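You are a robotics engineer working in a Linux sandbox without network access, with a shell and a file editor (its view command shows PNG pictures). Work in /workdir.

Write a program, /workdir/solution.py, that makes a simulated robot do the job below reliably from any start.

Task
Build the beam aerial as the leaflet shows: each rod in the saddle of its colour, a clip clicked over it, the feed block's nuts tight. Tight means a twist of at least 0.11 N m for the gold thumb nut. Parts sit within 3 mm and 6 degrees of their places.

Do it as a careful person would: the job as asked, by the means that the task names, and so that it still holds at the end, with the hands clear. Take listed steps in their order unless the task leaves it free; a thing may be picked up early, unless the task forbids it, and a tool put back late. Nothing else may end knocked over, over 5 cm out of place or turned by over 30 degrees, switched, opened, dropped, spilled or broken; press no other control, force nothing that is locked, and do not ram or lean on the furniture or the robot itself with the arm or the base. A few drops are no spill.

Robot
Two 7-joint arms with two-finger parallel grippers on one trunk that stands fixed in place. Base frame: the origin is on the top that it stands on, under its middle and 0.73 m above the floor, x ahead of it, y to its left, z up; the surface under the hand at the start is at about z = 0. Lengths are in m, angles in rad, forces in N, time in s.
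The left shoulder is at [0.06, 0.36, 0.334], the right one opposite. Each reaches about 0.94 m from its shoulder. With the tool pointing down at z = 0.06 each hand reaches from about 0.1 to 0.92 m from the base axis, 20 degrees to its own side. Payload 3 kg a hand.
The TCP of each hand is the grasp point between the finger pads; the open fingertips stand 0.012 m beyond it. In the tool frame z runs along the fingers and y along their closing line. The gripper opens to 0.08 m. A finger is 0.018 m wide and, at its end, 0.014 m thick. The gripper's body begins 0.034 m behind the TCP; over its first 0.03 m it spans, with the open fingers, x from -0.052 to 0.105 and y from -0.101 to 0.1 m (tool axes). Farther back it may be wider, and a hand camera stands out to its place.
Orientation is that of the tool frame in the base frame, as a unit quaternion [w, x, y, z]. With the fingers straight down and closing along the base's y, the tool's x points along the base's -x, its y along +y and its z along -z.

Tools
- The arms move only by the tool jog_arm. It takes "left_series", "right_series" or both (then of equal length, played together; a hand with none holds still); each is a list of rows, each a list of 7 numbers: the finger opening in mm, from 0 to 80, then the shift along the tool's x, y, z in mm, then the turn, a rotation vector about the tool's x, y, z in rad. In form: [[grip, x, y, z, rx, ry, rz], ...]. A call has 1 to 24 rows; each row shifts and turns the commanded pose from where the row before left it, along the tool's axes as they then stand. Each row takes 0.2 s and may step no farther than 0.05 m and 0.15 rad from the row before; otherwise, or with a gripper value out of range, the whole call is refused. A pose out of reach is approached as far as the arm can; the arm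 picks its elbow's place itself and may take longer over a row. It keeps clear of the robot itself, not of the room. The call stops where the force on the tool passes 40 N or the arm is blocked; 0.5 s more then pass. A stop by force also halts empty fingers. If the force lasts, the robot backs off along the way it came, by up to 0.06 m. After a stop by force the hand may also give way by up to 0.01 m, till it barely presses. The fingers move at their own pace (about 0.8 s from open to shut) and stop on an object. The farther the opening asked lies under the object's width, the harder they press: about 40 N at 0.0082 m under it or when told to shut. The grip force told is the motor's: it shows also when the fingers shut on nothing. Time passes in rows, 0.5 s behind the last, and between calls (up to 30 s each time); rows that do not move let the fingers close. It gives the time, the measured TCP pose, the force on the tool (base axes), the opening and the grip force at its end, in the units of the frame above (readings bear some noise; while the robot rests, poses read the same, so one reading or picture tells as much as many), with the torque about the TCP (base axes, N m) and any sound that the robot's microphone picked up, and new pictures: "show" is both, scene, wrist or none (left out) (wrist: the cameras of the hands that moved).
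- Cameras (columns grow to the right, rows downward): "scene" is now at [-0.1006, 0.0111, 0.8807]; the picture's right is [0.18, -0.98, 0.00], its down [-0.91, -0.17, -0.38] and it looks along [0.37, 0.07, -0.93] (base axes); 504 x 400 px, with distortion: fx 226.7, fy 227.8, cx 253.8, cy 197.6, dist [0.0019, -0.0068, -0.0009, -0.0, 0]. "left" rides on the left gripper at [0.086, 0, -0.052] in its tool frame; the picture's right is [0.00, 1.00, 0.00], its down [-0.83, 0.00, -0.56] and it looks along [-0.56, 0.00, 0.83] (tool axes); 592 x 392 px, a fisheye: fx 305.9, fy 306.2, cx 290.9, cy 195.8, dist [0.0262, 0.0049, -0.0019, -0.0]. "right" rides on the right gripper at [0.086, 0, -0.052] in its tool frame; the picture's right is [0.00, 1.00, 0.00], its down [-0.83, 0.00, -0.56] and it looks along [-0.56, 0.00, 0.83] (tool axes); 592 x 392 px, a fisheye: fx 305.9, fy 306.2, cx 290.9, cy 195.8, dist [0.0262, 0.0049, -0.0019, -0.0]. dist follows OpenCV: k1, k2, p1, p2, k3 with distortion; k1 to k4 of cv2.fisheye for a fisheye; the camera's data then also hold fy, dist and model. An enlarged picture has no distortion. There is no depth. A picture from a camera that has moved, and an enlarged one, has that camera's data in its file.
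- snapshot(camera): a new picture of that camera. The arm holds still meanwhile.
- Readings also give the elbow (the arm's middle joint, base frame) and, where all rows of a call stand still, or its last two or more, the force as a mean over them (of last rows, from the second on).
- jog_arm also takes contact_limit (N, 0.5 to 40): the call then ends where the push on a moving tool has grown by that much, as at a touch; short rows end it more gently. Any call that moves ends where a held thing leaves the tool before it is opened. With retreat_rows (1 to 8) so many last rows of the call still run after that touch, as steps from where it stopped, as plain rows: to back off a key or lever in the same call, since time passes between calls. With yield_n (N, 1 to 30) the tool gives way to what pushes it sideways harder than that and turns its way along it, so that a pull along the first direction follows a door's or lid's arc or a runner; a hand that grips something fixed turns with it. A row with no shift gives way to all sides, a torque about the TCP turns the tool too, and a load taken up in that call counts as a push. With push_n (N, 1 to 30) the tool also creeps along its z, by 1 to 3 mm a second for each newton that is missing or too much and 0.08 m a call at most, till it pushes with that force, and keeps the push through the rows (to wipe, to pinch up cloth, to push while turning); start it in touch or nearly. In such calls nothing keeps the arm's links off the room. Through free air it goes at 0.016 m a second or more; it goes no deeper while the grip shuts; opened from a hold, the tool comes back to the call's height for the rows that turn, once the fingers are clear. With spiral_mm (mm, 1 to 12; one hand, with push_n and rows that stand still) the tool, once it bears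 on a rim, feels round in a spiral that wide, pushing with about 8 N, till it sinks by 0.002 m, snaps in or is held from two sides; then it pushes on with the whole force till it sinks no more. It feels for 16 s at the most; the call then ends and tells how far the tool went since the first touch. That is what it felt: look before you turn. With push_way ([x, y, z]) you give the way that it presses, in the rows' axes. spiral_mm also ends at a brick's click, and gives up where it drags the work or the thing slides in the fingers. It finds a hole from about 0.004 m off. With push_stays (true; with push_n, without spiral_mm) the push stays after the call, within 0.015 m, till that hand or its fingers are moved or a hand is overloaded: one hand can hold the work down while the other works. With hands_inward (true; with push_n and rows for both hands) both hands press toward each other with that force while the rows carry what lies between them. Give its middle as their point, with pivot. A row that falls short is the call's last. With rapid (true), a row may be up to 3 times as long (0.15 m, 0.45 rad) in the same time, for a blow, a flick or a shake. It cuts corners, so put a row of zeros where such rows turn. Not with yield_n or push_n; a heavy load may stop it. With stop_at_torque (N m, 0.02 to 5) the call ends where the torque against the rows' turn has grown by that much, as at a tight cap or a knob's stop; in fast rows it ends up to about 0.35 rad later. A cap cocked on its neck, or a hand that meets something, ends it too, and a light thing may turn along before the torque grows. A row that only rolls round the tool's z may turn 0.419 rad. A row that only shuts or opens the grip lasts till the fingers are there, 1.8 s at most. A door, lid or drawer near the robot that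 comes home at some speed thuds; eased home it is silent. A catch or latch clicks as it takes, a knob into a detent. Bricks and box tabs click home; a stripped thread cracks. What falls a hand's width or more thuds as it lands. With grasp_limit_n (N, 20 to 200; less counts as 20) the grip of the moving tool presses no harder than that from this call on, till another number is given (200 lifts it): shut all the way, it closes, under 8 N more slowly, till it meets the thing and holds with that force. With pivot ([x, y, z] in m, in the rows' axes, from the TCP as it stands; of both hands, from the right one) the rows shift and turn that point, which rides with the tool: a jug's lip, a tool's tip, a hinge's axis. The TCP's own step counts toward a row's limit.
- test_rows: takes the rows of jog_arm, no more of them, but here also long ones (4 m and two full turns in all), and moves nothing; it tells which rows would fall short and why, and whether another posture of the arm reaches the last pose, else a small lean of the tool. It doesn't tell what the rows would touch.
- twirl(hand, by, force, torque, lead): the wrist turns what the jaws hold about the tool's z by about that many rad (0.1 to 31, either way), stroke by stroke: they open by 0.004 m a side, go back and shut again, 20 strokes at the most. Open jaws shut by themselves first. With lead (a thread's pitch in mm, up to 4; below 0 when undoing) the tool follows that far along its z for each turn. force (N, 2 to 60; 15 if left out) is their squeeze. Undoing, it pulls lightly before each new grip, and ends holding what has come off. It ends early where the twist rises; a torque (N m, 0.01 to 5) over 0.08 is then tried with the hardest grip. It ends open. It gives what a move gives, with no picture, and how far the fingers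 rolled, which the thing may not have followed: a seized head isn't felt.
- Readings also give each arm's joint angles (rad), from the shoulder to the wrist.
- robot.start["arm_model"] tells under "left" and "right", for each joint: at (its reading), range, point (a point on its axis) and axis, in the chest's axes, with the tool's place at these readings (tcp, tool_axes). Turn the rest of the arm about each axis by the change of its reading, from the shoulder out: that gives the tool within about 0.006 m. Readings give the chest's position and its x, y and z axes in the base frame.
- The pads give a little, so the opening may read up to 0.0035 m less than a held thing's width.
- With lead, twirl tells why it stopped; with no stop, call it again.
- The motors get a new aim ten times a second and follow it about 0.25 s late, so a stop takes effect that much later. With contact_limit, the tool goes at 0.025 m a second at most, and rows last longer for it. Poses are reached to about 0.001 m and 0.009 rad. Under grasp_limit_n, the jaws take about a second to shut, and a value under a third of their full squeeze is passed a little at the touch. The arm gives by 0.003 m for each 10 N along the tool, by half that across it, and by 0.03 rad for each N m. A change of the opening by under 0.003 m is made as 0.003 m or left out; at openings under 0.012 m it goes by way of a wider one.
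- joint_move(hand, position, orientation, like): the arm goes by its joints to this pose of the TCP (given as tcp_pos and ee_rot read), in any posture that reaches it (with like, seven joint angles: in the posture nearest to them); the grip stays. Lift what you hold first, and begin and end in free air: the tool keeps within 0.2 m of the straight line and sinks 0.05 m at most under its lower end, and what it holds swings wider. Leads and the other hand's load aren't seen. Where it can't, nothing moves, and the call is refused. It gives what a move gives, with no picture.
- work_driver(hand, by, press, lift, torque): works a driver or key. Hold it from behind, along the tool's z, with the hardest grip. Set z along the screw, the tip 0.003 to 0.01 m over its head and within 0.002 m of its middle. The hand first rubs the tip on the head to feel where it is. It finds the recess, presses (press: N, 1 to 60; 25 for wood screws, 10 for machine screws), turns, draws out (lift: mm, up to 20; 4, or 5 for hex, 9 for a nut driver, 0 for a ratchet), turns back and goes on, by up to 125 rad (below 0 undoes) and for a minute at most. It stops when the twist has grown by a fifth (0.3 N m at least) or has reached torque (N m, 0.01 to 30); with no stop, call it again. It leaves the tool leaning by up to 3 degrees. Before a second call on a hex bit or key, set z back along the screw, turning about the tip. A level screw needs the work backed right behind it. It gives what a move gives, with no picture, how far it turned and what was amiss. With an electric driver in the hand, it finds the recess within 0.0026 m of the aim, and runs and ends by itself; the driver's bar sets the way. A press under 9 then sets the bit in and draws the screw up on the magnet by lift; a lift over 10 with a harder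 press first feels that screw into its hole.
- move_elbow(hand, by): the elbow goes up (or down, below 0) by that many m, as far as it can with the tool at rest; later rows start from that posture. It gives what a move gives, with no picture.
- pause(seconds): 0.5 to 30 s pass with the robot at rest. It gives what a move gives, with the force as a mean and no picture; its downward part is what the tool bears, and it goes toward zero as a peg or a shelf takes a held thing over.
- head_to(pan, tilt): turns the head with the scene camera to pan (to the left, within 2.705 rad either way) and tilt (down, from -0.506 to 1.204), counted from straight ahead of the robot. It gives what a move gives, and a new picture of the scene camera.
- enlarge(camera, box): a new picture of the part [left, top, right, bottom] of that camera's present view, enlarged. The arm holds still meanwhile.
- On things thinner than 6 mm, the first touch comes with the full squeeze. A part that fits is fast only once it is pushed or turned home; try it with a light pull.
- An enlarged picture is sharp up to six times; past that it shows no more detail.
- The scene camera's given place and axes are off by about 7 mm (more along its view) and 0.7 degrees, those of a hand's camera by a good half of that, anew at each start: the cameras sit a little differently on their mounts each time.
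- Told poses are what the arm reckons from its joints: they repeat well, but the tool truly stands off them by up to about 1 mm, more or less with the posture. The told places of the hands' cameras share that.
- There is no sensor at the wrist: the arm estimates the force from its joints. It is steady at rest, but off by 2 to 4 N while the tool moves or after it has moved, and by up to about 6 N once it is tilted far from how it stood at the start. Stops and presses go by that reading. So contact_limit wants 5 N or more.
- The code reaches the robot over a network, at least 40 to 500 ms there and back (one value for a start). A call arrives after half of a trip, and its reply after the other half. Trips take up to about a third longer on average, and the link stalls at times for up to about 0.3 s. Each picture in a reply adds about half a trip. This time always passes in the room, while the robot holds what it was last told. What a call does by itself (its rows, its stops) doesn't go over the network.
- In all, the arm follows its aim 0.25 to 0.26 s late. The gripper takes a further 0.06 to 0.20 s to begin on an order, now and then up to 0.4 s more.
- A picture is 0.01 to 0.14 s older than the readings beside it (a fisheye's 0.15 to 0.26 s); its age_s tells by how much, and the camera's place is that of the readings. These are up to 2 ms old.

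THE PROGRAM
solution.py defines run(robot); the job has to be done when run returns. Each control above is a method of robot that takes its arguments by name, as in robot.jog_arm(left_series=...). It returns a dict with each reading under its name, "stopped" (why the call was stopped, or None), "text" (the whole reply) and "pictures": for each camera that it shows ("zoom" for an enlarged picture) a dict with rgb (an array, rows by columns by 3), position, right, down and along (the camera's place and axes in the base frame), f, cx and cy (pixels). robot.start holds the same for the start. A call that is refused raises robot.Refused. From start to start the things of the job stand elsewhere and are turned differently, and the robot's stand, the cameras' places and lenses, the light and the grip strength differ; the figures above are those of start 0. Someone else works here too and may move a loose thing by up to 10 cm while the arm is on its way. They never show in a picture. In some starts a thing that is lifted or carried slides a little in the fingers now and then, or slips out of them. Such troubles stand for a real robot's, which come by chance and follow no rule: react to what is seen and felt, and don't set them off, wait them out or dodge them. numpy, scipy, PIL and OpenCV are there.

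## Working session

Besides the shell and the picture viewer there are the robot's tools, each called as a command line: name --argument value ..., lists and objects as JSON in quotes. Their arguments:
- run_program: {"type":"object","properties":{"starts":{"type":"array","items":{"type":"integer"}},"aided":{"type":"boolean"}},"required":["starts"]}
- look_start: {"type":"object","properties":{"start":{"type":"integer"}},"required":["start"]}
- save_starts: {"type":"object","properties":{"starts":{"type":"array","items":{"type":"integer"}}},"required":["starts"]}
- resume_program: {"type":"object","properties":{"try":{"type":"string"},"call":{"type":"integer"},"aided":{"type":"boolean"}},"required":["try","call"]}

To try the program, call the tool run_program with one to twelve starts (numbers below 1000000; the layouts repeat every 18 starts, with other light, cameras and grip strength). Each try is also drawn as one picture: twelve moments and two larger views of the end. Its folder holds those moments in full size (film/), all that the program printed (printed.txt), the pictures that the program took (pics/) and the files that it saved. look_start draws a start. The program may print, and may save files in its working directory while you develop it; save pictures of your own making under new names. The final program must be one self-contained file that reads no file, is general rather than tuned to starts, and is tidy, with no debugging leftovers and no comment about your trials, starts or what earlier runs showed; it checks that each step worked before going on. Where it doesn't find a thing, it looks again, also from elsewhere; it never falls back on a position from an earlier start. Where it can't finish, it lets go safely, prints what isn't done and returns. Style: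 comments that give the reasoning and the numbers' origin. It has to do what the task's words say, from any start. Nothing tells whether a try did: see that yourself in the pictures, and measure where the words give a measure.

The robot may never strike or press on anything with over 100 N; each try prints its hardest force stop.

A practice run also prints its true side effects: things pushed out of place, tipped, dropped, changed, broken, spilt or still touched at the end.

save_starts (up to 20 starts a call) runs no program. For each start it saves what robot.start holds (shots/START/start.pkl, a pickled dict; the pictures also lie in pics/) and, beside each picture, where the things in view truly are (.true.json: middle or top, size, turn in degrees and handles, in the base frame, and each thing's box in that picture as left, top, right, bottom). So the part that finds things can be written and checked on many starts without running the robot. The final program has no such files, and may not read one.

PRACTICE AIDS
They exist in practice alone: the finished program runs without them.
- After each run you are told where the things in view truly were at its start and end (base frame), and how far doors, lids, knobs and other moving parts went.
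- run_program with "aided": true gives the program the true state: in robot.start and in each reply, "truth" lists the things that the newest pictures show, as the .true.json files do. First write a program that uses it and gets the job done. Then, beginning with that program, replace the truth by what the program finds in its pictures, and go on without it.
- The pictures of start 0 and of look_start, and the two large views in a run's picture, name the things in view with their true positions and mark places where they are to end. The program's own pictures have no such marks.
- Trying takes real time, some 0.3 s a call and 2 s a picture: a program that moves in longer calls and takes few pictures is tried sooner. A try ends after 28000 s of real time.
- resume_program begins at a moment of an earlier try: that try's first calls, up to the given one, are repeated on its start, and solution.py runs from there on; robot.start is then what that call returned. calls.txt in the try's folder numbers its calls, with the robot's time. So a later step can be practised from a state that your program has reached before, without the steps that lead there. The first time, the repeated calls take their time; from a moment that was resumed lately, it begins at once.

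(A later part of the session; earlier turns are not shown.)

```bash
cd /workdir; wc -l src/*; cat src/m_job.py
```

```text
    77 src/a_head.py
   188 src/b_shapes.py
   101 src/c_view.py
   122 src/d_fit.py
   249 src/e_match.py
   143 src/g_chain.py
   124 src/h_room.py
   279 src/i_arm.py
   333 src/j_plan.py
   400 src/k_sight.py
   396 src/m_job.py
  2412 total


# ----------------------------------------------------------------------------------------
# The job.
# ----------------------------------------------------------------------------------------

TOUCH = 6  # N; the force reading wanders by up to 4 N while the tool moves
# How high a part is held over its seat for a look: 8 mm or more over the studs or walls.
LOOK_LIFT = {"block": 0.034, "nut": 0.022, "clip": 0.024, **dict.fromkeys(COLOURS, 0.02)}
# How far over its seat a part comes to rest by itself: a nut on the thread, a clip on its catches.
FIRST_TOUCH = {"block": 0.0, "nut": 5.3 * MM, "clip": 1 * MM, **dict.fromkeys(COLOURS, 0.0)}
PITCH = 0.8  # mm; the studs are M5
TWIST = 0.16  # N m; the 0.11 asked for, and a margin for the wrist's estimate


def pose_error(kind, A, B):
    """The distance and angle between two poses of a part; a nut's turn doesn't count."""
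    distance, angle = apart(A, B)
    return distance, np.arccos(min(1.0, A[:3, 2] @ B[:3, 2])) if kind == "nut" else angle


class Job:
    def __init__(self, robot):
        self.robot = robot
        chest = pose(robot.start["chest position"], np.array(robot.start["chest axes"]).T)
        self.room = Room({hand: Chain(robot.start["arm_model"][hand], chest) for hand in HANDS})
        self.arms = [Arm(robot, hand, self.room) for hand in HANDS]
        self.arms[0].other, self.arms[1].other = self.arms[::-1]
        self.sight = Sight(robot, self.room, self.arms)
        self.failures = []  # the arm and the tool's pose, wherever one didn't get through
        self.last_place = None  # where a part that goes missing was last
        self.known = 0  # how many parts were known after the latest search

    def prepare(self):
        """Gets the arms out of the way, calibrates the cameras and finds the parts."""
        self.sight.find_fixtures()
        for arm in self.arms:
            arm.choose_park()
        self.park()
        self.sight.turn_head(0, 1.2)
        self.sight.find_fixtures()
        for arm in self.arms:
            self.sight.calibrate_hand(arm)
        mean = (self.arms[0].boom + self.arms[1].boom) / 2
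        self.room.boom = pose(mean[:3, 3] * [1, 1, 0], bearing(mean[:3, 0]) * UP)
        self.sight.search(self.sight.all_found)
        self.known = len(self.room.parts)

    def park(self):
        """The arm that is farther out to its side goes first, to make way for the other."""
        for arm in sorted(self.arms, key=lambda arm: -arm.tcp[1, 3] * arm.chain.shoulder[1]):
            arm.retire()

    # Choosing the next move.

    def barred(self, arm, T):
        gaps = [apart(T, tried) for other, tried in self.failures if other is arm]
        return sum(distance < 0.012 and angle < 10 * DEG for distance, angle in gaps) >= 2

    def planner(self, part, seat=None):
        seat = seat or next(seat for seat in SEATS if seat.kind == part.kind and not self.room.built(seat))
        return Planner(self.room, self.arms, self.sight.bench, self.barred, part, seat)

    def move_towards(self, seat, parts):
        """The move that gets one of the parts farthest on its way to the seat."""
        goal = self.room.boom @ seat.pose
        parts = sorted(parts, key=lambda part: (-round(part.pose[2, 2]), norm((part.pose - goal)[:3, 3])))
        planners = [self.planner(part, seat) for part in parts]
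        ways = Planner.fitting_move, Planner.tipping_move, Planner.clearing_move
        return next(filter(None, (way(planner) for way, planner in itertools.product(ways, planners))), None)

    def forget(self, near=None):
        """Strikes loose parts off the list so that they are looked for anew: all, or those within
        the hand's reach of one."""
        for part in self.room.loose():
            if near is None or norm((part.pose - near.pose)[:3, 3]) < 0.1:
                self.room.parts.remove(part)

    def find_lost(self):
        """Looks for parts that have gone missing at once, since they may lie in a hand's way."""
        if len(self.room.parts) < self.known:
            self.sight.search(lambda: len(self.room.parts) >= self.known, self.last_place)
        self.known = len(self.room.parts)

    def move_aside(self, part):
        """Moves a part to open bench, upright if that can be done in the same go. Tells whether
        there was a way to."""
        def plan():
            planner = self.planner(part)
            return planner.tipping_move() or planner.clearing_move()

        move = plan()
        if move:
            self.carry_out(move, plan, None)
        return bool(move)

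    def clear_the_way(self, seat):
        """Moves out one part that the growing aerial would shut in. Tells whether there was one."""
        for part in self.room.loose():
            if part.kind != seat.kind and part.tries < 2:
                part.tries += 1
                if self.planner(part).gets_shut_in() and self.move_aside(part):
                    return True
                part.tries = 2
        return False

    def advance(self, seat):
        """Makes one move for the seat's sake."""
        room = self.room
        if not room.loose(seat.kind):
            self.sight.search(lambda: room.loose(seat.kind))
        if not room.loose(seat.kind):
            self.forget()  # It may have been taken for another part, or for a phantom.
            self.sight.phantoms.clear()
            raise Setback("the part isn't to be found", 4)
        move = self.move_towards(seat, room.loose(seat.kind))
        if move:
            return self.carry_out(move, lambda: self.move_towards(seat, [move.part]), seat)
        wanted = cKDTree(np.vstack([carry(part.pose, SKINS[part.kind]) for part in room.loose(seat.kind)]))
        others = [(wanted.query(carry(part.pose, SKINS[part.kind]))[0].min(), part)
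                  for part in room.loose() if part.kind != seat.kind]
        for distance, part in sorted(others, key=lambda pair: pair[0]):
            if distance < 0.12 and self.move_aside(part):
                return
        self.failures.clear()
        for part in room.loose(seat.kind):
            self.last_place = part.pose[:3, 3]
            self.sight.strike_off(part)
        raise Setback("neither hand can get at the part", 3)

    # Carrying a move out.

    def carry_out(self, move, replan, seat):
        """Looks at the part from above it, plans anew from that, and moves it."""
        part = move.part
        self.last_place = part.pose[:3, 3]
        for _ in range(3):
            arm = move.arm
            print("MOVE", part.kind, arm.hand, "seat" if move.seated is not None else move.rest[:3, 3], round(move.cost, 2), part.pose[:3, 3], move.grasp.tool[:3, 2])
            try:
                arm.travel(move.joints)
                self.sight.examine(arm, part)
            except Setback:
                self.failures += [(arm, move.grasp.tool)] * (1 if arm.is_near(move.way_in[-1]) else 2)
                raise
            move = replan()
            if not move:
                raise Setback("seen from close by, the part lies too awkwardly")
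            arm = move.arm
            if arm.is_near(move.way_in[-1]) and np.abs(arm.joints - move.joints).max() < 0.6:
                break
        else:
            arm.travel(move.joints)
        print("MOVE", part.kind, arm.hand, "seat" if move.seated is not None else move.rest[:3, 3], round(move.cost, 2), part.pose[:3, 3], move.grasp.tool[:3, 2])
        self.pick(move)
        over_origin = arm.joints
        try:
            arm.travel(move.next_joints)
            if move.seated is None:
                self.set_down(arm, move.way_down, move.way_off, move.rest, move.grasp.opening)
            else:
                self.build_in(arm, seat, move.seated)
        except Setback:
            self.last_place = arm.tcp[:3, 3]
            if arm.load:
                self.failures.append((arm, move.way_down[0] if move.seated is None else
                                      self.room.boom @ move.seated @ inverse(move.grasp.grip)))
                arm.travel(over_origin)
                self.set_down(arm, move.way_out, move.way_in, move.grasp.gripped, move.grasp.opening)
            raise

    def descend(self, arm, way):
        """Goes down a way: briskly while the hand is 12 mm clear of everything, and then
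        feeling for a touch. Gives the distance by which it fell short."""
        way = [arm.aim, *way[::-1]]
        steps = [T for A, B in zip(way, way[1:]) for T in between(A, B, 0.012, 0.1)]
        cloud = self.room.cloud(arm.load)

        def clear(T):
            points = carry(T, arm.outline())
            return points[:, 2].min() > 0.014 and cloud.query(points)[0].min() > 0.012 and hand_gap(
                T, max(arm.width, arm.opening), cloud.data[cloud.query_ball_point(T[:3, 3], 0.17)]) > 0.012

        brisk = len(list(itertools.takewhile(clear, steps[:-1])))
        if brisk:
            arm.go(*steps[:brisk - 1][1::2], steps[brisk - 1])
        if arm.arrived:
            arm.go(*steps[brisk:], step=0.012, contact_limit=TOUCH + 2)
        return norm((arm.tcp - steps[-1])[:3, 3])

    def withdraw(self, arm, way):
        """Goes up a way from wherever the tool is on it."""
        arm.go(*[T for T in way[1:-1] if T[2, 3] > arm.tcp[2, 3]], way[-1], step=0.02)

    def pick(self, move):
        arm, part, grasp = move.arm, move.part, move.grasp
        arm.jaws(grasp.opening)
        if self.descend(arm, move.way_in) > 3 * MM:
            # A touch means that things lie otherwise than thought; without one, it is the arm
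            # that can't get there.
            self.failures += [(arm, grasp.tool)] * (1 if arm.stopped else 2)
            if arm.stopped:
                self.forget(near=part)
            self.withdraw(arm, move.way_in)
            raise Setback("the hand didn't get down to the part")
        arm.jaws(0)
        # The pads give by up to 3.5 mm. Any hold will do just to move the part.
        exact = move.seated is not None or grasp.down is not grasp.tool
        print("grasp", part.kind, arm.width, grasp.width, (arm.tcp - grasp.tool)[:3, 3] / MM)
        if arm.width < 2 * MM or (exact and not -3.5 * MM < arm.width - grasp.width < 1.5 * MM):
            self.failures.append((arm, grasp.tool))
            arm.jaws(min(0.08, max(grasp.opening, arm.width + 4 * MM)))
            self.withdraw(arm, move.way_in)
            raise Setback("the jaws didn't shut on the part as they should")
        arm.load, part.held, arm.grip = part, True, inverse(arm.tcp) @ grasp.gripped
        arm.grip[1, 3] = grasp.grip[1, 3]  # The jaws centre the part.
        low, out, high = move.way_out
        if np.abs(out - low).max() > 1e-6:
            arm.go(low, out, step=0.01, contact_limit=TOUCH + 4)
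            if not arm.arrived:
                self.failures += [(arm, grasp.tool)] * 2
                self.release(arm, arm.tcp @ arm.grip, grasp.opening)
                arm.rise()
                raise Setback("the part caught on something")
        arm.go(high, step=0.02)

    def release(self, arm, T, opening):
        part, arm.load = arm.load, None
        part.held, part.pose = False, T
        arm.jaws(opening)
        return part

    def set_down(self, arm, way_down, way_off, rest, opening):
        """Lets go only once the bench is felt. The last of the way is slow, or it would knock."""
        self.descend(arm, [shift(z=3 * MM) @ way_down[0], *way_down[1:]])
        if arm.arrived:
            arm.go(shift(z=-12 * MM) @ arm.aim, step=1.2 * MM, contact_limit=TOUCH)
        print("set down", (arm.tcp - way_down[0])[:3, 3] / MM)
        if arm.arrived:
            raise Setback("there is no bench under the part")
        self.release(arm, rest, opening).tries = 2
        self.withdraw(arm, way_off)

    # Building a part in.

    def look_at_seat(self, arm, seat, *poses):
        """An enlarged picture of the seat and of its part at these poses, and the boom's pose
        in it. Errors of the camera and the arm then cancel between the boom and the part."""
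        corners = CORNERS[seat.kind].clip(-0.045, 0.045)
        deck = carry(arm.boom @ seat.pose, [(x, y, -0.012) for x in (-0.03, 0.03) for y in (-0.02, 0.02)])
        view = arm.look(np.vstack([deck] + [carry(T, 1.15 * corners) for T in poses]))
        blockers = self.room.solids()[:-2] + arm.solids() + [(SHAPES[seat.kind], poses[0])]
        T, share = fit(view, SHAPES["boom"], arm.boom, [2.5 * MM, 2.5 * MM, 0.8 * MM, 0, 0, 0.5 * DEG],
                       blockers=blockers)
        print("  boom", round(share, 2), ((T - arm.boom) @ seat.pose)[:3, 3] / MM, rotvec(inverse(arm.boom) @ T)[2] / DEG)
        return view, T if share > 0.35 else arm.boom

    def measure_grip(self, arm, view, planned):
        """Finds the held part in the picture. It may have slid or turned between the pads."""
        kind, axes, blockers = arm.load.kind, arm.tcp[:3, :3], arm.solids()
        near = [2.5 * MM, 1.5 * MM, 0.8 * MM, 1 * DEG, 3 * DEG, 1 * DEG * (kind != "nut")]
        T, share = fit(view, SHAPES[kind], arm.tcp @ arm.grip, near, axes, blockers)
        slid = arm.tcp @ arm.grip
        for spread in ([10 * MM, 1.5 * MM, 8 * MM, 0, 20 * DEG, 0], near):
            slid, slid_share = fit(view, SHAPES[kind], slid, spread, axes, blockers)
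        print("  grip", round(share, 2), (inverse(arm.tcp) @ T - arm.grip)[:3, 3] / MM, rotvec(inverse(arm.tcp) @ T @ inverse(arm.grip)) / DEG, "| slid", round(slid_share, 2), (inverse(arm.tcp) @ slid - arm.grip)[:3, 3] / MM, rotvec(inverse(arm.tcp) @ slid @ inverse(arm.grip)) / DEG)
        if slid_share > share + 0.05:
            T, share = slid, slid_share
        arm.grip = inverse(arm.tcp) @ T
        if share < 0.45 or arm.grip[:3, 2] @ planned[:3, 2] < np.cos(14 * DEG):
            raise Setback("the part sits badly in the fingers")

    def in_place(self, arm, view, part, boom):
        """Checks in the picture that a built part sits well within the 3 mm and 6 degrees that are
        allowed. If it doesn't, it counts as loose again, or as missing."""
        kind, should = part.kind, boom @ inverse(self.room.boom) @ part.pose
        blockers = self.room.solids(part) + arm.solids()
        blockers += [(SHAPES[arm.load.kind], arm.tcp @ arm.grip)] if arm.load else []
        fits = [fit(view, SHAPES[kind], should, np.array([MM] * 3 + [2 * DEG, 2 * DEG, 2 * DEG * (kind != "nut")]) * size,
                    blockers=blockers) for size in (1.5, 7)]
        T, share = fits[fits[1][1] > fits[0][1] + 0.08]
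        distance, angle = pose_error(kind, T, should)
        print("  in place", kind, [round(f[1], 2) for f in fits], (inverse(should) @ T)[:3, 3] / MM, round(angle / DEG, 1))
        if share > 0.4 and distance < 2.3 * MM and angle < 4.5 * DEG:
            return
        seat, part.seat, part.pose = part.seat, None, T
        if share <= 0.4:
            self.room.parts.remove(part)
        raise Setback(f"the {seat.name} isn't in its place")

    def align(self, arm, seat, seated):
        """Holds the part over its seat and corrects that by sight. Gives the tool's pose with the
        part home."""
        goal, planned = arm.boom @ seated @ inverse(arm.grip), arm.grip
        for _ in range(4):
            arm.go(shift(z=LOOK_LIFT[seat.kind]) @ goal, step=0.012, contact_limit=TOUCH + 2)
            view, boom = self.look_at_seat(arm, seat, arm.tcp @ arm.grip)
            self.measure_grip(arm, view, planned)
            if seat.kind == "clip":
                self.in_place(arm, view, self.room.built(seat.needs), boom)
            before, goal = goal, boom @ seated @ inverse(arm.grip)
            distance, angle = apart(before, goal)
            if distance < 2.5 * MM and angle < 2.5 * DEG:
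                return goal
        raise Setback("the part doesn't keep still in the fingers")

    def lower_into_seat(self, arm, seat, seated):
        """Lowers the part till it bears on its seat; if it lands on a rim, feels round for the way in."""
        for attempt in range(3):
            goal = self.align(arm, seat, seated)
            # The tool stands a little off its aim, and keeps doing so on the way down.
            aim = pose((arm.aim - arm.tcp)[:3, 3]) @ goal
            touch = FIRST_TOUCH[seat.kind]
            arm.go(shift(z=LOOK_LIFT[seat.kind] - 2 * MM) @ aim, shift(z=touch - 4 * MM) @ aim,
                   step=2 * MM, contact_limit=TOUCH)
            height = (arm.tcp - goal)[2, 3] - touch
            print("  lowered", seat.kind, round(height / MM, 1), (arm.tcp - goal)[:2, 3] / MM)
            if height > 2 * MM and attempt:
                height = (arm.press(10, spiral_mm=3) - goal)[2, 3] - touch
                print("  spiral", round(height / MM, 1))
            if height < 2 * MM:
                return goal
            arm.go(shift(z=LOOK_LIFT[seat.kind] - height - touch) @ arm.aim, step=0.01)
        raise Setback("the part doesn't go into its seat")

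    def click(self, arm):
        """Push fits take up to 30 N. This one may have snapped at the first touch already."""
        for force in (16, 23, 30):
            arm.press(force)
            if "snap" in arm.sounds.split("pop")[-1]:
                return
        raise Setback("the clip doesn't click")

    def tighten(self, arm):
        """The thread is 5.3 mm long, which is 42 rad. Tells whether the twist was reached."""
        for _ in range(5):
            reply = arm.note(self.robot.twirl(hand=arm.hand, by=15, force=25, torque=TWIST, lead=PITCH))
            arm.aim = arm.tcp
            if "torque asked for" in reply["text"]:
                return True
        return False

    def build_in(self, arm, seat, seated):
        opening, fast, arm.sounds = arm.width + PLAY, True, ""
        self.lower_into_seat(arm, seat, seated)
        if seat.kind == "clip":
            self.click(arm)
        if seat.kind == "nut":
            part, arm.load = arm.load, None
            fast = self.tighten(arm)
            arm.load = part
        part = self.release(arm, self.room.boom @ seated, opening)
        part.seat = seat
        arm.go(shift(z=0.045) @ arm.aim, step=0.015)
        view, boom = self.look_at_seat(arm, seat, arm.boom @ seated)
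        self.in_place(arm, view, part, boom)
        if not fast:
            part.seat = None
            raise Setback("the nut doesn't get tight")
        print("BUILT", seat.name)

    def let_go(self, arm):
        """As a last resort, sets down what the hand holds on whatever is under it."""
        arm.go(shift(z=-arm.tcp[2, 3]) @ arm.aim, step=0.012, contact_limit=TOUCH)
        self.last_place = arm.tcp[:3, 3]
        self.room.parts.remove(self.release(arm, arm.tcp @ arm.grip, min(0.08, arm.width + PLAY)))
        arm.rise()

    def build(self):
        """Works through the leaflet in its order, and goes back to a step that has come undone."""
        trouble = dict.fromkeys(SEATS, 0.0)
        while seat := next((seat for seat in SEATS if not self.room.built(seat)), None):
            if trouble[seat] > 14:
                raise Setback(f"the {seat.name} can't be built in")
            trouble[seat] += 0.25  # so that no step can go on for ever
            try:
                self.find_lost()
                if not self.clear_the_way(seat):
                    self.advance(seat)
            except Setback as setback:
                print(f"{seat.name}: {setback.args[0]}")
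                trouble[seat] += setback.weight
                for arm in self.arms:
                    if arm.load:
                        self.let_go(arm)


def run(robot):
    job = Job(robot)
    for stage in (lambda: (job.prepare(), job.build()), job.park):
        try:
            stage()
        except Setback as setback:
            print(f"Stopped: {setback.args[0]}")
    undone = [seat.name for seat in SEATS if not job.room.built(seat)]
    print("Not done: " + ", ".join(undone) if undone else "The aerial is built.")
```

```bash
cd /workdir; cat src/i_arm.py
```

```text
# ----------------------------------------------------------------------------------------
# One arm: its readings, moves and camera.
# ----------------------------------------------------------------------------------------

class Setback(Exception):
    """A step didn't work out; it can be planned anew from how things now stand. The weight
    tells how much that counts towards giving the step up."""

    def __init__(self, what, weight=1):
        super().__init__(what)
        self.weight = weight


class Arm:
    def __init__(self, robot, hand, room):
        self.robot, self.hand, self.room, self.chain = robot, hand, room, room.chains[hand]
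        self.sounds = ""  # what the microphone has picked up lately
        self.note(robot.start)
        self.aim, self.opening = self.tcp, min(self.width, 0.08)
        self.lens = robot.start["pictures"][hand]
        self.mount = inverse(self.tcp) @ View(self.lens).told
        self.fix = None  # the camera's true pose in the told one, once calibrated
        self.boom = None  # the boom's pose as this arm reckons it
        self.table = table_colour(self.lens["rgb"])
        self.other = None
        self.park = self.joints
        self.trail = []  # the postures that the arm has come by since it was parked
        self.arrived, self.stopped = True, None  # how the last move ended
        self.load, self.grip = None, None  # the part held and its pose in the tool frame

    def note(self, reply):
        w, x, y, z = reply[self.hand + "_ee_rot"]
        self.tcp = pose(reply[self.hand + "_tcp_pos"], Rotation.from_quat([x, y, z, w]).as_matrix())
        self.width = reply[self.hand + "_gripper_width"]
        self.joints = np.array(reply[self.hand + "_joint angles"])
        self.sounds += "".join(line for line in reply.get("text", "").splitlines() if "heard" in line)
        return reply

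    def outline(self):
        """Points on the hand and on what it holds, in the tool frame."""
        if self.load is None:
            return hand_points(self.opening)
        return np.vstack([hand_points(self.width), carry(self.grip, SKINS[self.load.kind][::4])])

    def solids(self):
        """The hand as its own camera sees it: shapes and poses."""
        halves = [self.tcp, self.tcp @ turn(z=np.pi)]
        return ([(HALF_HAND[:3], T @ shift(y=self.width / 2)) for T in halves]
                + [(HALF_HAND[3:], T) for T in halves])

    def choose_park(self):
        """The idle arm waits high up and as far round to its own side as the wall allows. There
        it is out of the other arm's way and out of the head's view of the bench."""
        for azimuth in np.arange(80, -61, -10) * DEG * np.sign(self.chain.shoulder[1]):
            at = self.chain.shoulder * [1, 1, 0] + carry(turn(z=azimuth), (0.4, 0, 0.72))
            T = downward(at, azimuth + np.pi / 2)
            found = self.room.wall_gap(carry(T, HAND_POINTS)).min() > 0.06 and self.posture(T)
            if found:
                self.park = found[1]
                return

    def link_gap(self, joints, other_joints):
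        """The room left round the links from the elbow on, for a stack of postures. They stay
        above all that lies on the bench."""
        first, second, radius = self.chain.links(joints)
        link = np.array([2, 2, 3, 3, 3, 3, 4, 4, 5, 5])
        share = np.array([0, 1, 0, 0.25, 0.5, 0.75, 0, 1, 0, 1])[:, None]
        points = first[:, link] + share * (second - first)[:, link]
        others = self.other.chain.links(other_joints)
        gap = (np.minimum(self.room.gap(points, others), points[..., 2] - 0.04) - radius[link]).min(1)
        # joint_move keeps the wrist's middle 0.22 m from the axis of the other shoulder.
        wrists = (first[:, 4] + second[:, 4]) / 2
        return np.minimum(gap, capsule_gap(wrists, others[0][1:2], others[1][1:2], 0.222))

    def posture(self, T, ways=(), spare=0.08):
        """The easiest posture at T from which the arm can follow each way, a list of poses,
        while the other arm is parked. Gives its cost and the joints at the first way's end."""
        chain = self.chain

        def ranked(lasts):
            found = chain.postures(T, lasts)
            found = found[chain.spare(found) > spare]
            strain = chain.strain(found)
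            found, strain = found[strain < 5], strain[strain < 5]
            gap = self.link_gap(found, self.other.park) if len(found) else strain
            cost = strain + 0.5 * ramp(gap, 0.03, 0)
            return [(cost[k], found[k]) for k in np.argsort(cost) if gap[k] > 0]

        coarse = ranked(np.arange(chain.low[6], chain.high[6], 4 * DEG))
        if not coarse:
            return None
        fine = ranked(coarse[0][1][6] + np.linspace(-3, 3, 25) * DEG)
        for cost, joints in fine[:1] + coarse[2:14:4]:
            ends = [self.traced(joints, T, way, spare) for way in ways or [[]]]
            if all(end is not None for end in ends):
                return cost, ends[0]
        return None

    def traced(self, joints, T, way, spare):
        """The joints after jogging from T along the way, or None if something is in the way."""
        passed = [joints]
        for A, B in zip([T, *way], way):
            for step in between(A, B, 0.05, 0.3):
                passed.append(self.chain.follow(passed[-1], step))
                if passed[-1] is None or self.chain.spare(passed[-1]) < spare / 2:
                    return None
        passed = np.array(passed)
        clear = self.link_gap(passed, self.other.park).min() > 0
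        return passed[-1] if clear and (not way or self.chain.agility(passed).min() > 0.11) else None

    def route(self, goal, seed=0):
        """Postures that lead to the goal on straight lines in joint space, high enough over the
        bench and clear of the big things, or None."""
        outline, other = self.outline(), self.other.chain.links(self.other.joints)

        def gap(path):
            tools = self.chain.forward(path)[0]
            points = outline @ tools[:, :3, :3].transpose(0, 2, 1) + tools[:, None, :3, 3]
            height = points[..., 2].min(1) - 0.08
            return np.min([height, self.room.gap(points, other).min(1),
                           self.link_gap(path, self.other.joints)], 0)

        def clear(a, b):
            share = np.linspace(0, 1, int(np.abs(b - a).max() / 0.1) + 6)[:, None]
            # 15 mm to spare, but for the first and last stretch if an end has less.
            need = np.minimum(0.015, np.minimum(ends[0] + 0.02 * norm(a + share * (b - a) - start),
                                                ends[1] + 0.02 * norm(a + share * (b - a) - goal)))
            return all((gap((a + share * (b - a))[k::3]) > need[k::3] - 0.004).all() for k in range(3))

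        start = self.joints
        ends = gap(np.array([start, goal]))
        if not seed and clear(start, goal):
            return [goal]
        rng = np.random.default_rng(seed)
        vias = start + rng.uniform(0, 1, (400, 1)) * (goal - start)
        vias += rng.normal(0, 1, vias.shape) * rng.uniform(0.05, 0.7, (400, 1))
        vias = vias.clip(self.chain.low + 0.1, self.chain.high - 0.1)
        vias = vias[np.argsort(norm(vias - start) + norm(vias - goal))]
        tilts = self.chain.forward(np.vstack([start, goal, vias]))[0][:, 2, 2]
        vias = vias[tilts[2:] < tilts[:2].max() + 0.25]  # The hand keeps pointing down.
        vias = vias[gap(vias) > 0.02]
        firsts, lasts = [], []
        for via in vias:
            onward, back = clear(start, via), clear(via, goal)
            if onward and back:
                return [via, goal]
            firsts += [via] * onward
            lasts += [via] * back
        for first, last in itertools.product(firsts[:12], lasts[:12]):
            if clear(first, last):
                return [first, last, goal]
        return None

    def swing(self, joints, halvings=1):
        """Goes to a posture by joint_move and tells whether that was allowed. It refuses to stray
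        far from the straight line, so a long way may take two calls."""
        T, start = self.chain.forward(joints)[0], self.joints
        try:
            reply = self.note(self.robot.joint_move(
                hand=self.hand, position=T[:3, 3].tolist(), like=joints.tolist(),
                orientation=np.roll(Rotation.from_matrix(T[:3, :3]).as_quat(), 1).tolist()))
        except self.robot.Refused:
            halfway = (self.joints + joints) / 2
            return halvings > 0 and all(self.swing(q, halvings - 1) for q in (halfway, joints))
        self.trail.append(start)
        self.arrived = not reply["stopped"] and apart(self.tcp, T)[0] < 0.005
        self.aim = T if self.arrived else self.tcp
        self.check_load()
        if not self.arrived:
            raise Setback(f"the {self.hand} arm was stopped: {reply['stopped']}")
        return True

    def travel(self, joints):
        """Parks the other arm and goes to the posture, if need be by way of its own park."""
        self.other.retire()
        if not self.move_to(joints):
            self.retire()
            if not self.move_to(joints):
                raise Setback(f"no way for the {self.hand} arm")

    def retire(self):
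        """Goes to the park. Where it finds no way there, it first goes back as it came."""
        trail = self.trail[:]
        while not self.move_to(self.park):
            if not (trail and self.swing(trail.pop())):
                raise Setback(f"no way back for the {self.hand} arm")
        self.trail.clear()

    def stands_at(self, joints):
        """Joints 1 and 3 can make up for each other, so it is the links that count."""
        here, there = (self.chain.forward(q) for q in (self.joints, joints))
        return np.abs(here[0] - there[0]).max() < 0.012 and norm(here[1] - there[1]).max() < 0.02

    def is_near(self, T):
        distance, angle = apart(self.tcp, T)
        return distance < 0.025 and angle < 16 * DEG

    def move_to(self, joints):
        """Tells whether the arm got there."""
        if self.stands_at(joints):
            return True
        self.rise()
        routes = (self.route(joints, seed) for seed in range(3))
        return any(route and all(self.swing(via) for via in route) for route in routes)

    def check_load(self):
        """The thinnest hold, on a rod's shaft, is 6 mm wide."""
        if self.load and self.width < 2 * MM:
            self.room.parts.remove(self.load)
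            self.load = None
            raise Setback("the part slipped out of the fingers")

    def rise(self):
        above = raised(self.aim, self.outline())
        if above[2, 3] - self.aim[2, 3] > 0.008:
            self.go(above)

    def go(self, *poses, step=0.035, opening=None, still=0, **more):
        """Jogs through the poses, then stands for some rows. Gives the reply; self.arrived
        tells whether the tool got there."""
        if opening is not None:
            self.opening = opening
        moves = []
        for goal in poses:
            for T in between(self.aim, goal, step, 0.12):
                move = inverse(self.aim) @ T
                moves.append([*move[:3, 3] / MM, *rotvec(move)])
                self.aim = T
        rows = [[float(v) for v in (self.opening / MM, *move)] for move in moves + [[0] * 6] * still]
        for first in range(0, len(rows), 24):  # A call takes 24 rows at the most.
            reply = self.note(self.robot.jog_arm(
                **{self.hand + "_series": rows[first:first + 24]}, **more))
            if reply["stopped"]:
                break
        distance, angle = apart(self.aim, self.tcp)
        self.stopped = reply["stopped"]
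        self.arrived = not self.stopped and distance < 2.5 * MM and angle < 1.5 * DEG
        if not self.arrived:
            self.aim = self.tcp  # Rows go on from where the arm stopped.
        self.check_load()
        return reply

    def press(self, force, **more):
        """Pushes straight down and eases off again. Gives the tool's pose under the push."""
        self.go(still=8, push_n=force, push_way=(-self.aim[2, :3]).tolist(), **more)
        pressed = self.tcp
        if not self.stopped:  # A stop has taken the push off already.
            # The arm gives by 0.3 mm to the N, so its aim has gone that much deeper than the tool.
            self.aim = shift(z=-0.3 * MM * force) @ pressed
            self.go(shift(z=-0.5 * MM) @ pressed, step=3 * MM)
        self.aim = self.tcp
        return pressed

    def jaws(self, opening):
        return self.go(opening=opening, still=1)

    def camera_at(self, T):
        """The hand's camera as it would stand with the tool at T."""
        told = T @ self.mount
        axes = dict(zip(("right", "down", "along", "position"), told[:3].T))
        return View({**self.lens, **axes}, self.fix)

    def look(self, points=None):
        """A picture, enlarged round the points if any are given."""
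        if points is None:
            return View(self.robot.snapshot(camera=self.hand)["pictures"][self.hand], self.fix)
        return enlarged(self.robot, self.hand, self.camera_at(self.tcp), points, self.fix)


def enlarged(robot, camera, view, points, fix):
    """A new, square picture of the part of the view that shows the points."""
    pixels = view.project(points)
    low, high = pixels.min(0), pixels.max(0)
    half = np.clip((high - low).max() / 2, view.size[0] / 20, view.size.min() / 2)
    middle = np.clip((low + high) / 2, half, view.size - half)
    frame = [int(v) for v in (*middle - half, *middle + half)]
    return View(robot.enlarge(camera=camera, box=frame)["pictures"]["zoom"], fix)
```

```bash
cd /workdir; cat tmp/o.sh; tmp/o.sh 021_start452 205 232 | cut -c1-260; grep -n "" runs/021_start452/calls.txt | sed -n 215,230p | cut -c1-300
```

```text
#!/bin/sh
# usage: o.sh RUN [from to]  compact view of out.txt
grep -v "changed by as much\|snapshot taken\|[a-z] stops so far: [0-9]*, the hardest at [0-9]* N$" /workdir/runs/$1/out.txt | awk -v a=${2:-0} -v b=${3:-99999} '{k=substr($1,2)+0; if (k>=a && k<=b) print}' | awk '/REFUSED joint_move/{n++; next} {if(n){print "      (" n " refusals)"; n=0} print}' | sed 's/array//g; s/  */ /g; s/\([0-9]\.[0-9][0-9][0-9]\)[0-9]*/\1/g; s/the commanded pose.*//' | cut -c1-190
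[206 733s] examine green right 0.62 (([ 1.443, -0.782, 0. ]), ([0., 0., 1.])) 0.88
[206 733s] MOVE green right seat -0.12 [0.214 0.021 0.006] [-0. -0. -1.]
[210 741s] grasp green 0.013 0.014 [-0.151 -0.374 -0.2 ]
[214 748s] boom 0.67 [-0.199 -0.162 -0.014] 0.042
[214 748s] grip 0.71 [-1.200 1.32 -0.392] [-0.005 1.540 0.197] | slid 0.66 [-2.322 1.483 1.195] [ 0.134 5.859 -0.066]
[215 752s] lowered green 4.1 [1.116 0.392]
[218 754s] boom 0.63 [ 0.094 -0.199 0.001] 0.017
[218 754s] grip 0.75 [0.716 0.237 0.007] [ 0.029 0.607 -0.104] | slid 0.74 [ 0.928 0.244 -0.151] [ 0.045 1.075 -0.124]
[219 758s] lowered green 0.4 [ 0.110 -0.513]
[222 761s] boom 0.61 [-0.128 -0.070 -0.100] -0.004
[222 761s] in place green [0.65, 0.64] [-0.445 -0.164 0.009] 2.1
[222 761s] BUILT green rod
[222 761s] MOVE blue left seat 0.73 [ 0.188 -0.082 0.006] [-0. -0. -1.]
[225 775s] . joint_move stops so far: 1, the hardest at 97 N | stopped (left hand): the force on the tool passed its limit at 97 N (the readings are from after the stop); 
[225 775s] blue rod: the left arm was stopped: stopped (left hand): the force on the tool passed its limit at 97 N (the readings are from after the stop); 
[225 775s] MOVE blue left seat 0.34 [ 0.188 -0.082 0.006] [ 0. 0. -1.]
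[228 781s] examine blue left 0.65 (([-0.732, 0.228, 0. ]), ([0., 0., 1.])) 0.8
[228 781s] MOVE blue left seat -0.21 [ 0.187 -0.082 0.006] [ 0. 0. -1.]
[232 789s] grasp blue 0.013 0.014 [ 0.232 0.157 -0.2 ]
215:215 751.8 s jog_arm
216:216 753.0 s jog_arm
217:217 754.2 s jog_arm
218:218 754.6 s enlarge
219:219 758.3 s jog_arm
220:220 759.7 s jog_arm
221:221 761.1 s jog_arm
222:222 761.5 s enlarge
223:223 763.3 s jog_arm
224:224 770.0 s joint_move
225:225 774.7 s joint_move
226:226 776.4 s jog_arm
227:227 780.9 s joint_move
228:228 781.3 s enlarge
229:229 783.8 s jog_arm
230:230 785.6 s jog_arm
```

```bash
cd /workdir; cat src/h_room.py src/g_chain.py; cat tmp/showlog.py
```

```text
# ----------------------------------------------------------------------------------------
# What the hands and arms have to keep clear of.
# ----------------------------------------------------------------------------------------

# One half of the hand as boxes in the tool frame: spans in x, |y| and z, in mm, measured with
# the other hand's camera. The first three are a finger, and move out by half the opening.
HAND_BOXES = np.array([
    [(-9.5, 9.5), (0, 14), (-5, 12)], [(-10, 10), (2, 20), (-14, -5)],
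    [(-11, 11), (6, 26), (-34, -14)],
    [(-20, 20), (0, 103), (-80, -34)], [(-30, 30), (0, 105), (-125, -80)],  # body, with its cable
    [(-52, -20), (0, 15), (-78, -44)],  # the box on its back
    [(75, 109), (0, 13), (-80, -48)], [(20, 80), (0, 8), (-98, -67)],  # camera and bracket
    [(-45, 45), (0, 90), (-150, -108)]]) * MM  # last link
FINGER_TRAVEL = np.array([[[0], [0.5 * (k < 3)], [0]] for k in range(len(HAND_BOXES))])
HALF_HAND = [box(*spans, "black") for spans in HAND_BOXES[:4] / MM]  # what its own camera sees
TRAVEL_HEIGHT = 0.115  # the aerial is 79 mm tall, the tape measure 67 mm


def hand_outline():
    """Points on the boxes' edges, at most 18 mm apart, and the way each moves with the jaws."""
    points = []
    for (spans, travel), side in itertools.product(zip(HAND_BOXES, FINGER_TRAVEL), (-1, 1)):
        for axis in range(3):
            ticks = list(spans)
            ticks[axis] = np.linspace(*spans[axis], int(np.ptp(spans[axis]) / (18 * MM)) + 2)
            points += [(x, side * y, z, 0, side * travel[1, 0], 0)
                       for x, y, z in itertools.product(*ticks)]
    return np.hsplit(np.unique(points, axis=0), 2)


HAND_POINTS, HAND_TRAVEL = hand_outline()


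def hand_points(opening):
    return HAND_POINTS + opening * HAND_TRAVEL


def hand_gap(T, opening, points):
    """How far the nearest of the points is from the hand at T."""
    if not len(points):
        return 1.0
    local = (points - T[:3, 3]) @ T[:3, :3]
    local[:, 1] = np.abs(local[:, 1])
    boxes = HAND_BOXES + opening * FINGER_TRAVEL
    out = np.maximum(np.abs(local[:, None] - boxes.mean(2)) - np.ptp(boxes, axis=2) / 2, 0)
    return np.sqrt(np.einsum("pbi,pbi->pb", out, out).min())


def raised(T, points):
    """T, lifted till these points of the tool frame are all at travel height."""
    return shift(z=max(0.0, TRAVEL_HEIGHT - carry(T, points)[:, 2].min())) @ T


def capsule_gap(points, first, second, radius):
    along = second - first
    offsets = points[..., None, :] - first
    share = np.clip(np.einsum("...ci,ci->...c", offsets, along) / (along ** 2).sum(1), 0, 1)
    offsets = offsets - share[..., None] * along
    return (np.sqrt(np.einsum("...i,...i->...", offsets, offsets)) - radius).min(-1)


def trunk(chains):
    """The robot's fixed parts as capsules: the head's post with its foot, plate and mast, and
    under each shoulder the column with its base."""
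    capsules = [((0, 0, 0), (0, 0, 0.03), 0.055), ((-0.08, 0, 0.07), (0.04, 0, 0.07), 0.028),
                ((0, 0, 0.08), (-0.16, 0, 0.85), 0.022)]
    for chain in chains:
        foot = chain.shoulder * [1, 1, 0]
        capsules += [(foot, chain.shoulder, 0.075),
                     (foot + [-0.06, 0, 0], foot + [-0.08, 0, 0.02], 0.1)]
    return [np.array(column, float) for column in zip(*capsules)]


class Part:
    def __init__(self, kind, T):
        self.kind, self.pose = kind, T
        self.seat = None
        self.held = False
        self.tries = 0  # at getting it out of the growing aerial's way


class Room:
    def __init__(self, chains):
        self.chains = chains
        self.trunk = trunk(chains.values())
        self.boom = self.leaflet = None
        self.parts = []
        self.clutter = np.zeros((0, 3))  # points on things that don't belong to the job

    def loose(self, kind=None):
        return [part for part in self.parts
                if not (part.seat or part.held) and kind in (None, part.kind)]

    def built(self, seat):
        return next((part for part in self.parts if part.seat is seat), None)

    def things(self, without=None):
        """Shapes and poses of all that is known to stand on the bench."""
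        known = [(part.kind, part.pose) for part in self.parts
                 if part is not without and not part.held]
        return known + [("boom", self.boom), ("leaflet", self.leaflet)]

    def solids(self, without=None):
        return [(SHAPES[kind], T) for kind, T in self.things(without)]

    def cloud(self, without, seats=()):
        """Their surfaces as points, with these seats filled."""
        things = self.things(without)
        things += [(seat.kind, self.boom @ seat.pose) for seat in seats if not self.built(seat)]
        return cKDTree(np.vstack([self.clutter] + [carry(T, SKINS[kind]) for kind, T in things]))

    def wall_gap(self, points):
        """The wall runs along the boom, right behind the leaflet's prop."""
        behind = self.boom[:3, 1] @ (self.leaflet - self.boom)[:3, 3] + 0.193
        return behind - (points - self.boom[:3, 3]) @ self.boom[:3, 1]

    def gap(self, points, other_arm):
        """The room that points have before they come too near something big. The robot itself
        stops about 25 mm short of its own body; 8 mm cover the error of the leaflet's pose."""
        capsules = [np.concatenate(pair) for pair in zip(self.trunk, other_arm)]
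        gap = np.minimum(capsule_gap(points, *capsules) - 0.025, self.wall_gap(points) - 0.02)
        return np.minimum(gap, LEAFLET_ROOM.gap(carry(inverse(self.leaflet), points)) - 0.008)


# ----------------------------------------------------------------------------------------
# The arm's joints, to choose postures and to foresee where the links go.
# ----------------------------------------------------------------------------------------

def between(A, B, step, turn_step):
    """Evenly spaced poses on the straight way from A (left out) to B."""
    distance, angle = apart(A, B)
    count = max(1, int(np.ceil(max(distance / step, angle / turn_step) - 1e-6)))
    spin = rotvec(inverse(A) @ B)
    return [pose(A[:3, 3] + t * (B - A)[:3, 3], (A @ turn(*(t * spin)))[:3, :3])
            for t in np.arange(1, count + 1) / count]


def crossing(axis):
    """The matrix that takes the cross product with the axis."""
    return np.array([[0, -axis[2], axis[1]], [axis[2], 0, -axis[0]], [-axis[1], axis[0], 0]])


def spun(axis, angles):
    K, angles = crossing(axis), np.asarray(angles)[..., None, None]
    return np.eye(3) + np.sin(angles) * K + (1 - np.cos(angles)) * (K @ K)


def applied(R, v):
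    return (R @ v[..., None])[..., 0]


def angle_about(axis, u, v):
    """The turn about the axis that takes u nearest to v."""
    return np.arctan2((u @ crossing(axis).T * v).sum(-1), (u * v).sum(-1) - (u @ axis) * (v @ axis))


def two_turns(a, b, u, v, branch):
    """The turns about a and b, the one about b made first, that take u to v; NaN for none."""
    c = a @ b
    s, t = (v @ a - c * (u @ b)) / (1 - c * c), (u @ b - c * (v @ a)) / (1 - c * c)
    rest = ((u * u).sum(-1) - s * s - t * t - 2 * s * t * c) / (1 - c * c)
    out = branch * np.sqrt(np.where(rest >= 0, rest, np.nan))
    halfway = s[..., None] * a + t[..., None] * b + out[..., None] * (crossing(a) @ b)
    return angle_about(a, halfway, v), angle_about(b, u, halfway)


class Chain:
    """Three axes meet in the shoulder and two in the wrist, so for each angle of the last
    joint the others follow in closed form."""

    def __init__(self, model, chest):
        self.at = np.array(model["at"])
        self.low, self.high = np.array(model["range"]).T
        self.high[3] -= 0.03  # joint_move doesn't fold the elbow quite to its stop.
        self.points = carry(chest, model["point"])
        self.axes = unit(np.array(model["axis"])) @ chest[:3, :3].T
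        axes = Rotation.from_matrix(np.array(model["tool_axes"]).T).as_matrix()
        self.tool = chest @ pose(model["tcp"], axes)
        self.shoulder = self.points[0]

    def forward(self, joints):
        """The tool's pose, and a point on each joint's axis with the axis; also for stacks."""
        R, p, points, axes = np.eye(3), np.zeros(joints.shape[:-1] + (3,)), [], []
        for k in range(7):
            points.append(R @ self.points[k] + p)
            R = R @ spun(self.axes[k], joints[..., k] - self.at[k])
            axes.append(R @ self.axes[k])
            p = points[k] - R @ self.points[k]
        tool = np.zeros(joints.shape[:-1] + (4, 4))
        tool[..., :3, :3], tool[..., :3, 3], tool[..., 3, 3] = R, p, 1
        return tool @ self.tool, np.stack(points, -2), np.stack(axes, -2)

    def postures(self, T, lasts):
        """All postures that reach T with one of these angles of the last joint."""
        a, (shoulder, elbow, wrist, flange) = self.axes, self.points[[0, 3, 5, 6]]
        last, branch = np.tile(lasts - self.at[6], 2), np.repeat((-1, 1), len(lasts))
        whole = T @ inverse(self.tool)
        R = whole[:3, :3] @ spun(a[6], -last)
        arm = carry(whole, flange) + R @ (wrist - flange) - shoulder
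        # The elbow sets the length from shoulder to wrist, the wrist turns the hand against that
        # line, and the shoulder turns it all into place.
        u, v = wrist - elbow, shoulder - elbow
        along = (u @ a[3]) * (v @ a[3])
        cos = ((u @ u + v @ v - (arm * arm).sum(1)) / 2 - along) / (
            norm(crossing(a[3]) @ u) * norm(crossing(a[3]) @ v))
        bend = angle_about(a[3], u, v) - np.arccos(np.where(np.abs(cos) <= 1, cos, np.nan))
        fifth, sixth = two_turns(a[4], a[5], applied(R.transpose(0, 2, 1), -arm),
                                 spun(a[3], -bend) @ v - u, branch)
        R = R @ spun(a[5], -sixth) @ spun(a[4], -fifth) @ spun(a[3], -bend)
        found = []
        for branch in (-1, 1):
            first, second = two_turns(a[0], a[1], a[2], R @ a[2], branch)
            third = angle_about(a[2], a[3], spun(a[1], -second) @ spun(a[0], -first) @ R @ a[3])
            found.append(np.column_stack([first, second, third, bend, fifth, sixth, last]))
        found = (np.vstack(found) + self.at - self.low) % (2 * np.pi) + self.low
        return found[self.spare(found) > 0]

    def follow(self, joints, T):
        """The joints that reach T with the least motion, as rows of jog_arm do, or None."""
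        for _ in range(8):
            tool, points, axes = self.forward(joints)
            error = np.r_[(T - tool)[:3, 3], cv2.Rodrigues(T[:3, :3] @ tool[:3, :3].T)[0][:, 0]]
            if norm(error) < 2e-3:
                return joints
            J = np.vstack([np.cross(axes, tool[:3, 3] - points).T, axes.T])
            step = J.T @ np.linalg.solve(J @ J.T + 1e-5 * np.eye(6), error)
            joints = joints + step * min(1, 0.5 / np.abs(step).max())
        return None

    def links(self, joints):
        """The links as capsules (one end, the other, radius): upper arm, shoulder, elbow,
        forearm, wrist, last link, hand. Sizes are read off pictures of the arm."""
        tool, points, axes = self.forward(joints)
        p, a = np.moveaxis(points, -2, 0), np.moveaxis(axes, -2, 0)
        forearm = a[4] * ((p[3] - p[5]) * a[4]).sum(-1, keepdims=True)
        tcp, back = tool[..., :3, 3], -tool[..., :3, 2]
        ends = [(p[0], p[2]), (p[0] - 0.065 * a[1], p[0] + 0.065 * a[1]),
                (p[3] - 0.06 * a[3], p[3] + 0.06 * a[3]), (p[5] + 0.85 * forearm, p[5]),
                (p[5] - 0.065 * a[5], p[5] + 0.065 * a[5]), (tcp + 0.15 * back, tcp + 0.22 * back),
                (tcp + 0.07 * back, tcp + 0.1 * back)]
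        first, second = (np.stack(end, -2) for end in zip(*ends))
        return first, second, np.array([0.065, 0.065, 0.065, 0.065, 0.055, 0.05, 0.11])

    def strain(self, joints):
        """How awkward postures are: the elbow swung out from above the line from shoulder to
        wrist, the upper arm and the forearm twisted, a joint near its stop, little agility."""
        points = self.forward(joints)[1]
        line = unit(points[..., 5, :] - self.shoulder)
        elbow, up = (unit(np.cross(line, v)) for v in (points[..., 3, :] - self.shoulder, UP))
        swing = np.arccos(np.clip((elbow * up).sum(-1), -1, 1))
        flipped = ramp(np.abs(joints[..., 2]), 1.5, 1.9)  # the arm reaches back over its shoulder
        return (1.2 * swing ** 2 + 0.04 * joints[..., 2] ** 2 + 0.2 * joints[..., 4] ** 2
                + ramp(self.spare(joints), 0.3, 0) ** 2 + ramp(self.agility(joints), 0.2, 0.08) ** 2
                + 5 * flipped)

    def agility(self, joints):
        """The tool's least motion for a unit of the joints', with 0.3 m counted as a rad. Under
        0.1 the arm follows its rows poorly and misreads the force."""
        tool, points, axes = self.forward(joints)
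        moves = np.concatenate([np.cross(axes, tool[..., None, :3, 3] - points) / 0.3, axes], -1)
        return np.linalg.svd(moves, compute_uv=False)[..., -1]

    def spare(self, joints):
        """The angle left to the nearest stop."""
        return np.minimum(joints - self.low, self.high - joints).min(-1)
import sys; sys.path.insert(0,'/workdir/tmp')
from dev import *
L=log(sys.argv[1]); a,b=(int(sys.argv[2]),int(sys.argv[3])) if len(sys.argv)>3 else (0,10**6)
np.set_printoptions(precision=3)
for k,(name,kw,r) in enumerate(L):
    if not a<=k<=b: continue
    if name=='joint_move':
        h=kw['hand']; print(k,h,np.array(kw['position']),np.round(kw['like'],2),r if isinstance(r,str) else (np.round(r[h+'_joint angles'],2),r['stopped']))
    elif name=='start': print([np.round(r[h+'_joint angles'],2) for h in('left','right')],[r[h+'_tcp_pos'] for h in('left','right')])
    elif name=='jog_arm' and not isinstance(r,str):
        h='left' if 'left_series' in kw else 'right'; rows=np.array(kw[h+'_series'])
        print(k,h,'jog',len(rows),rows[-1,0].round(1),rows[:,1:].sum(0).round(2),{a:b for a,b in kw.items() if 'series' not in a},'->',r[h+'_tcp_pos'],'w',r[h+'_gripper_width'],'F',r[h+'_force'],np.round(r[h+'_joint angles'],2),(r['stopped'] or '')[:40])
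    elif name not in('enlarge','snapshot'): print(k,name,kw)
```

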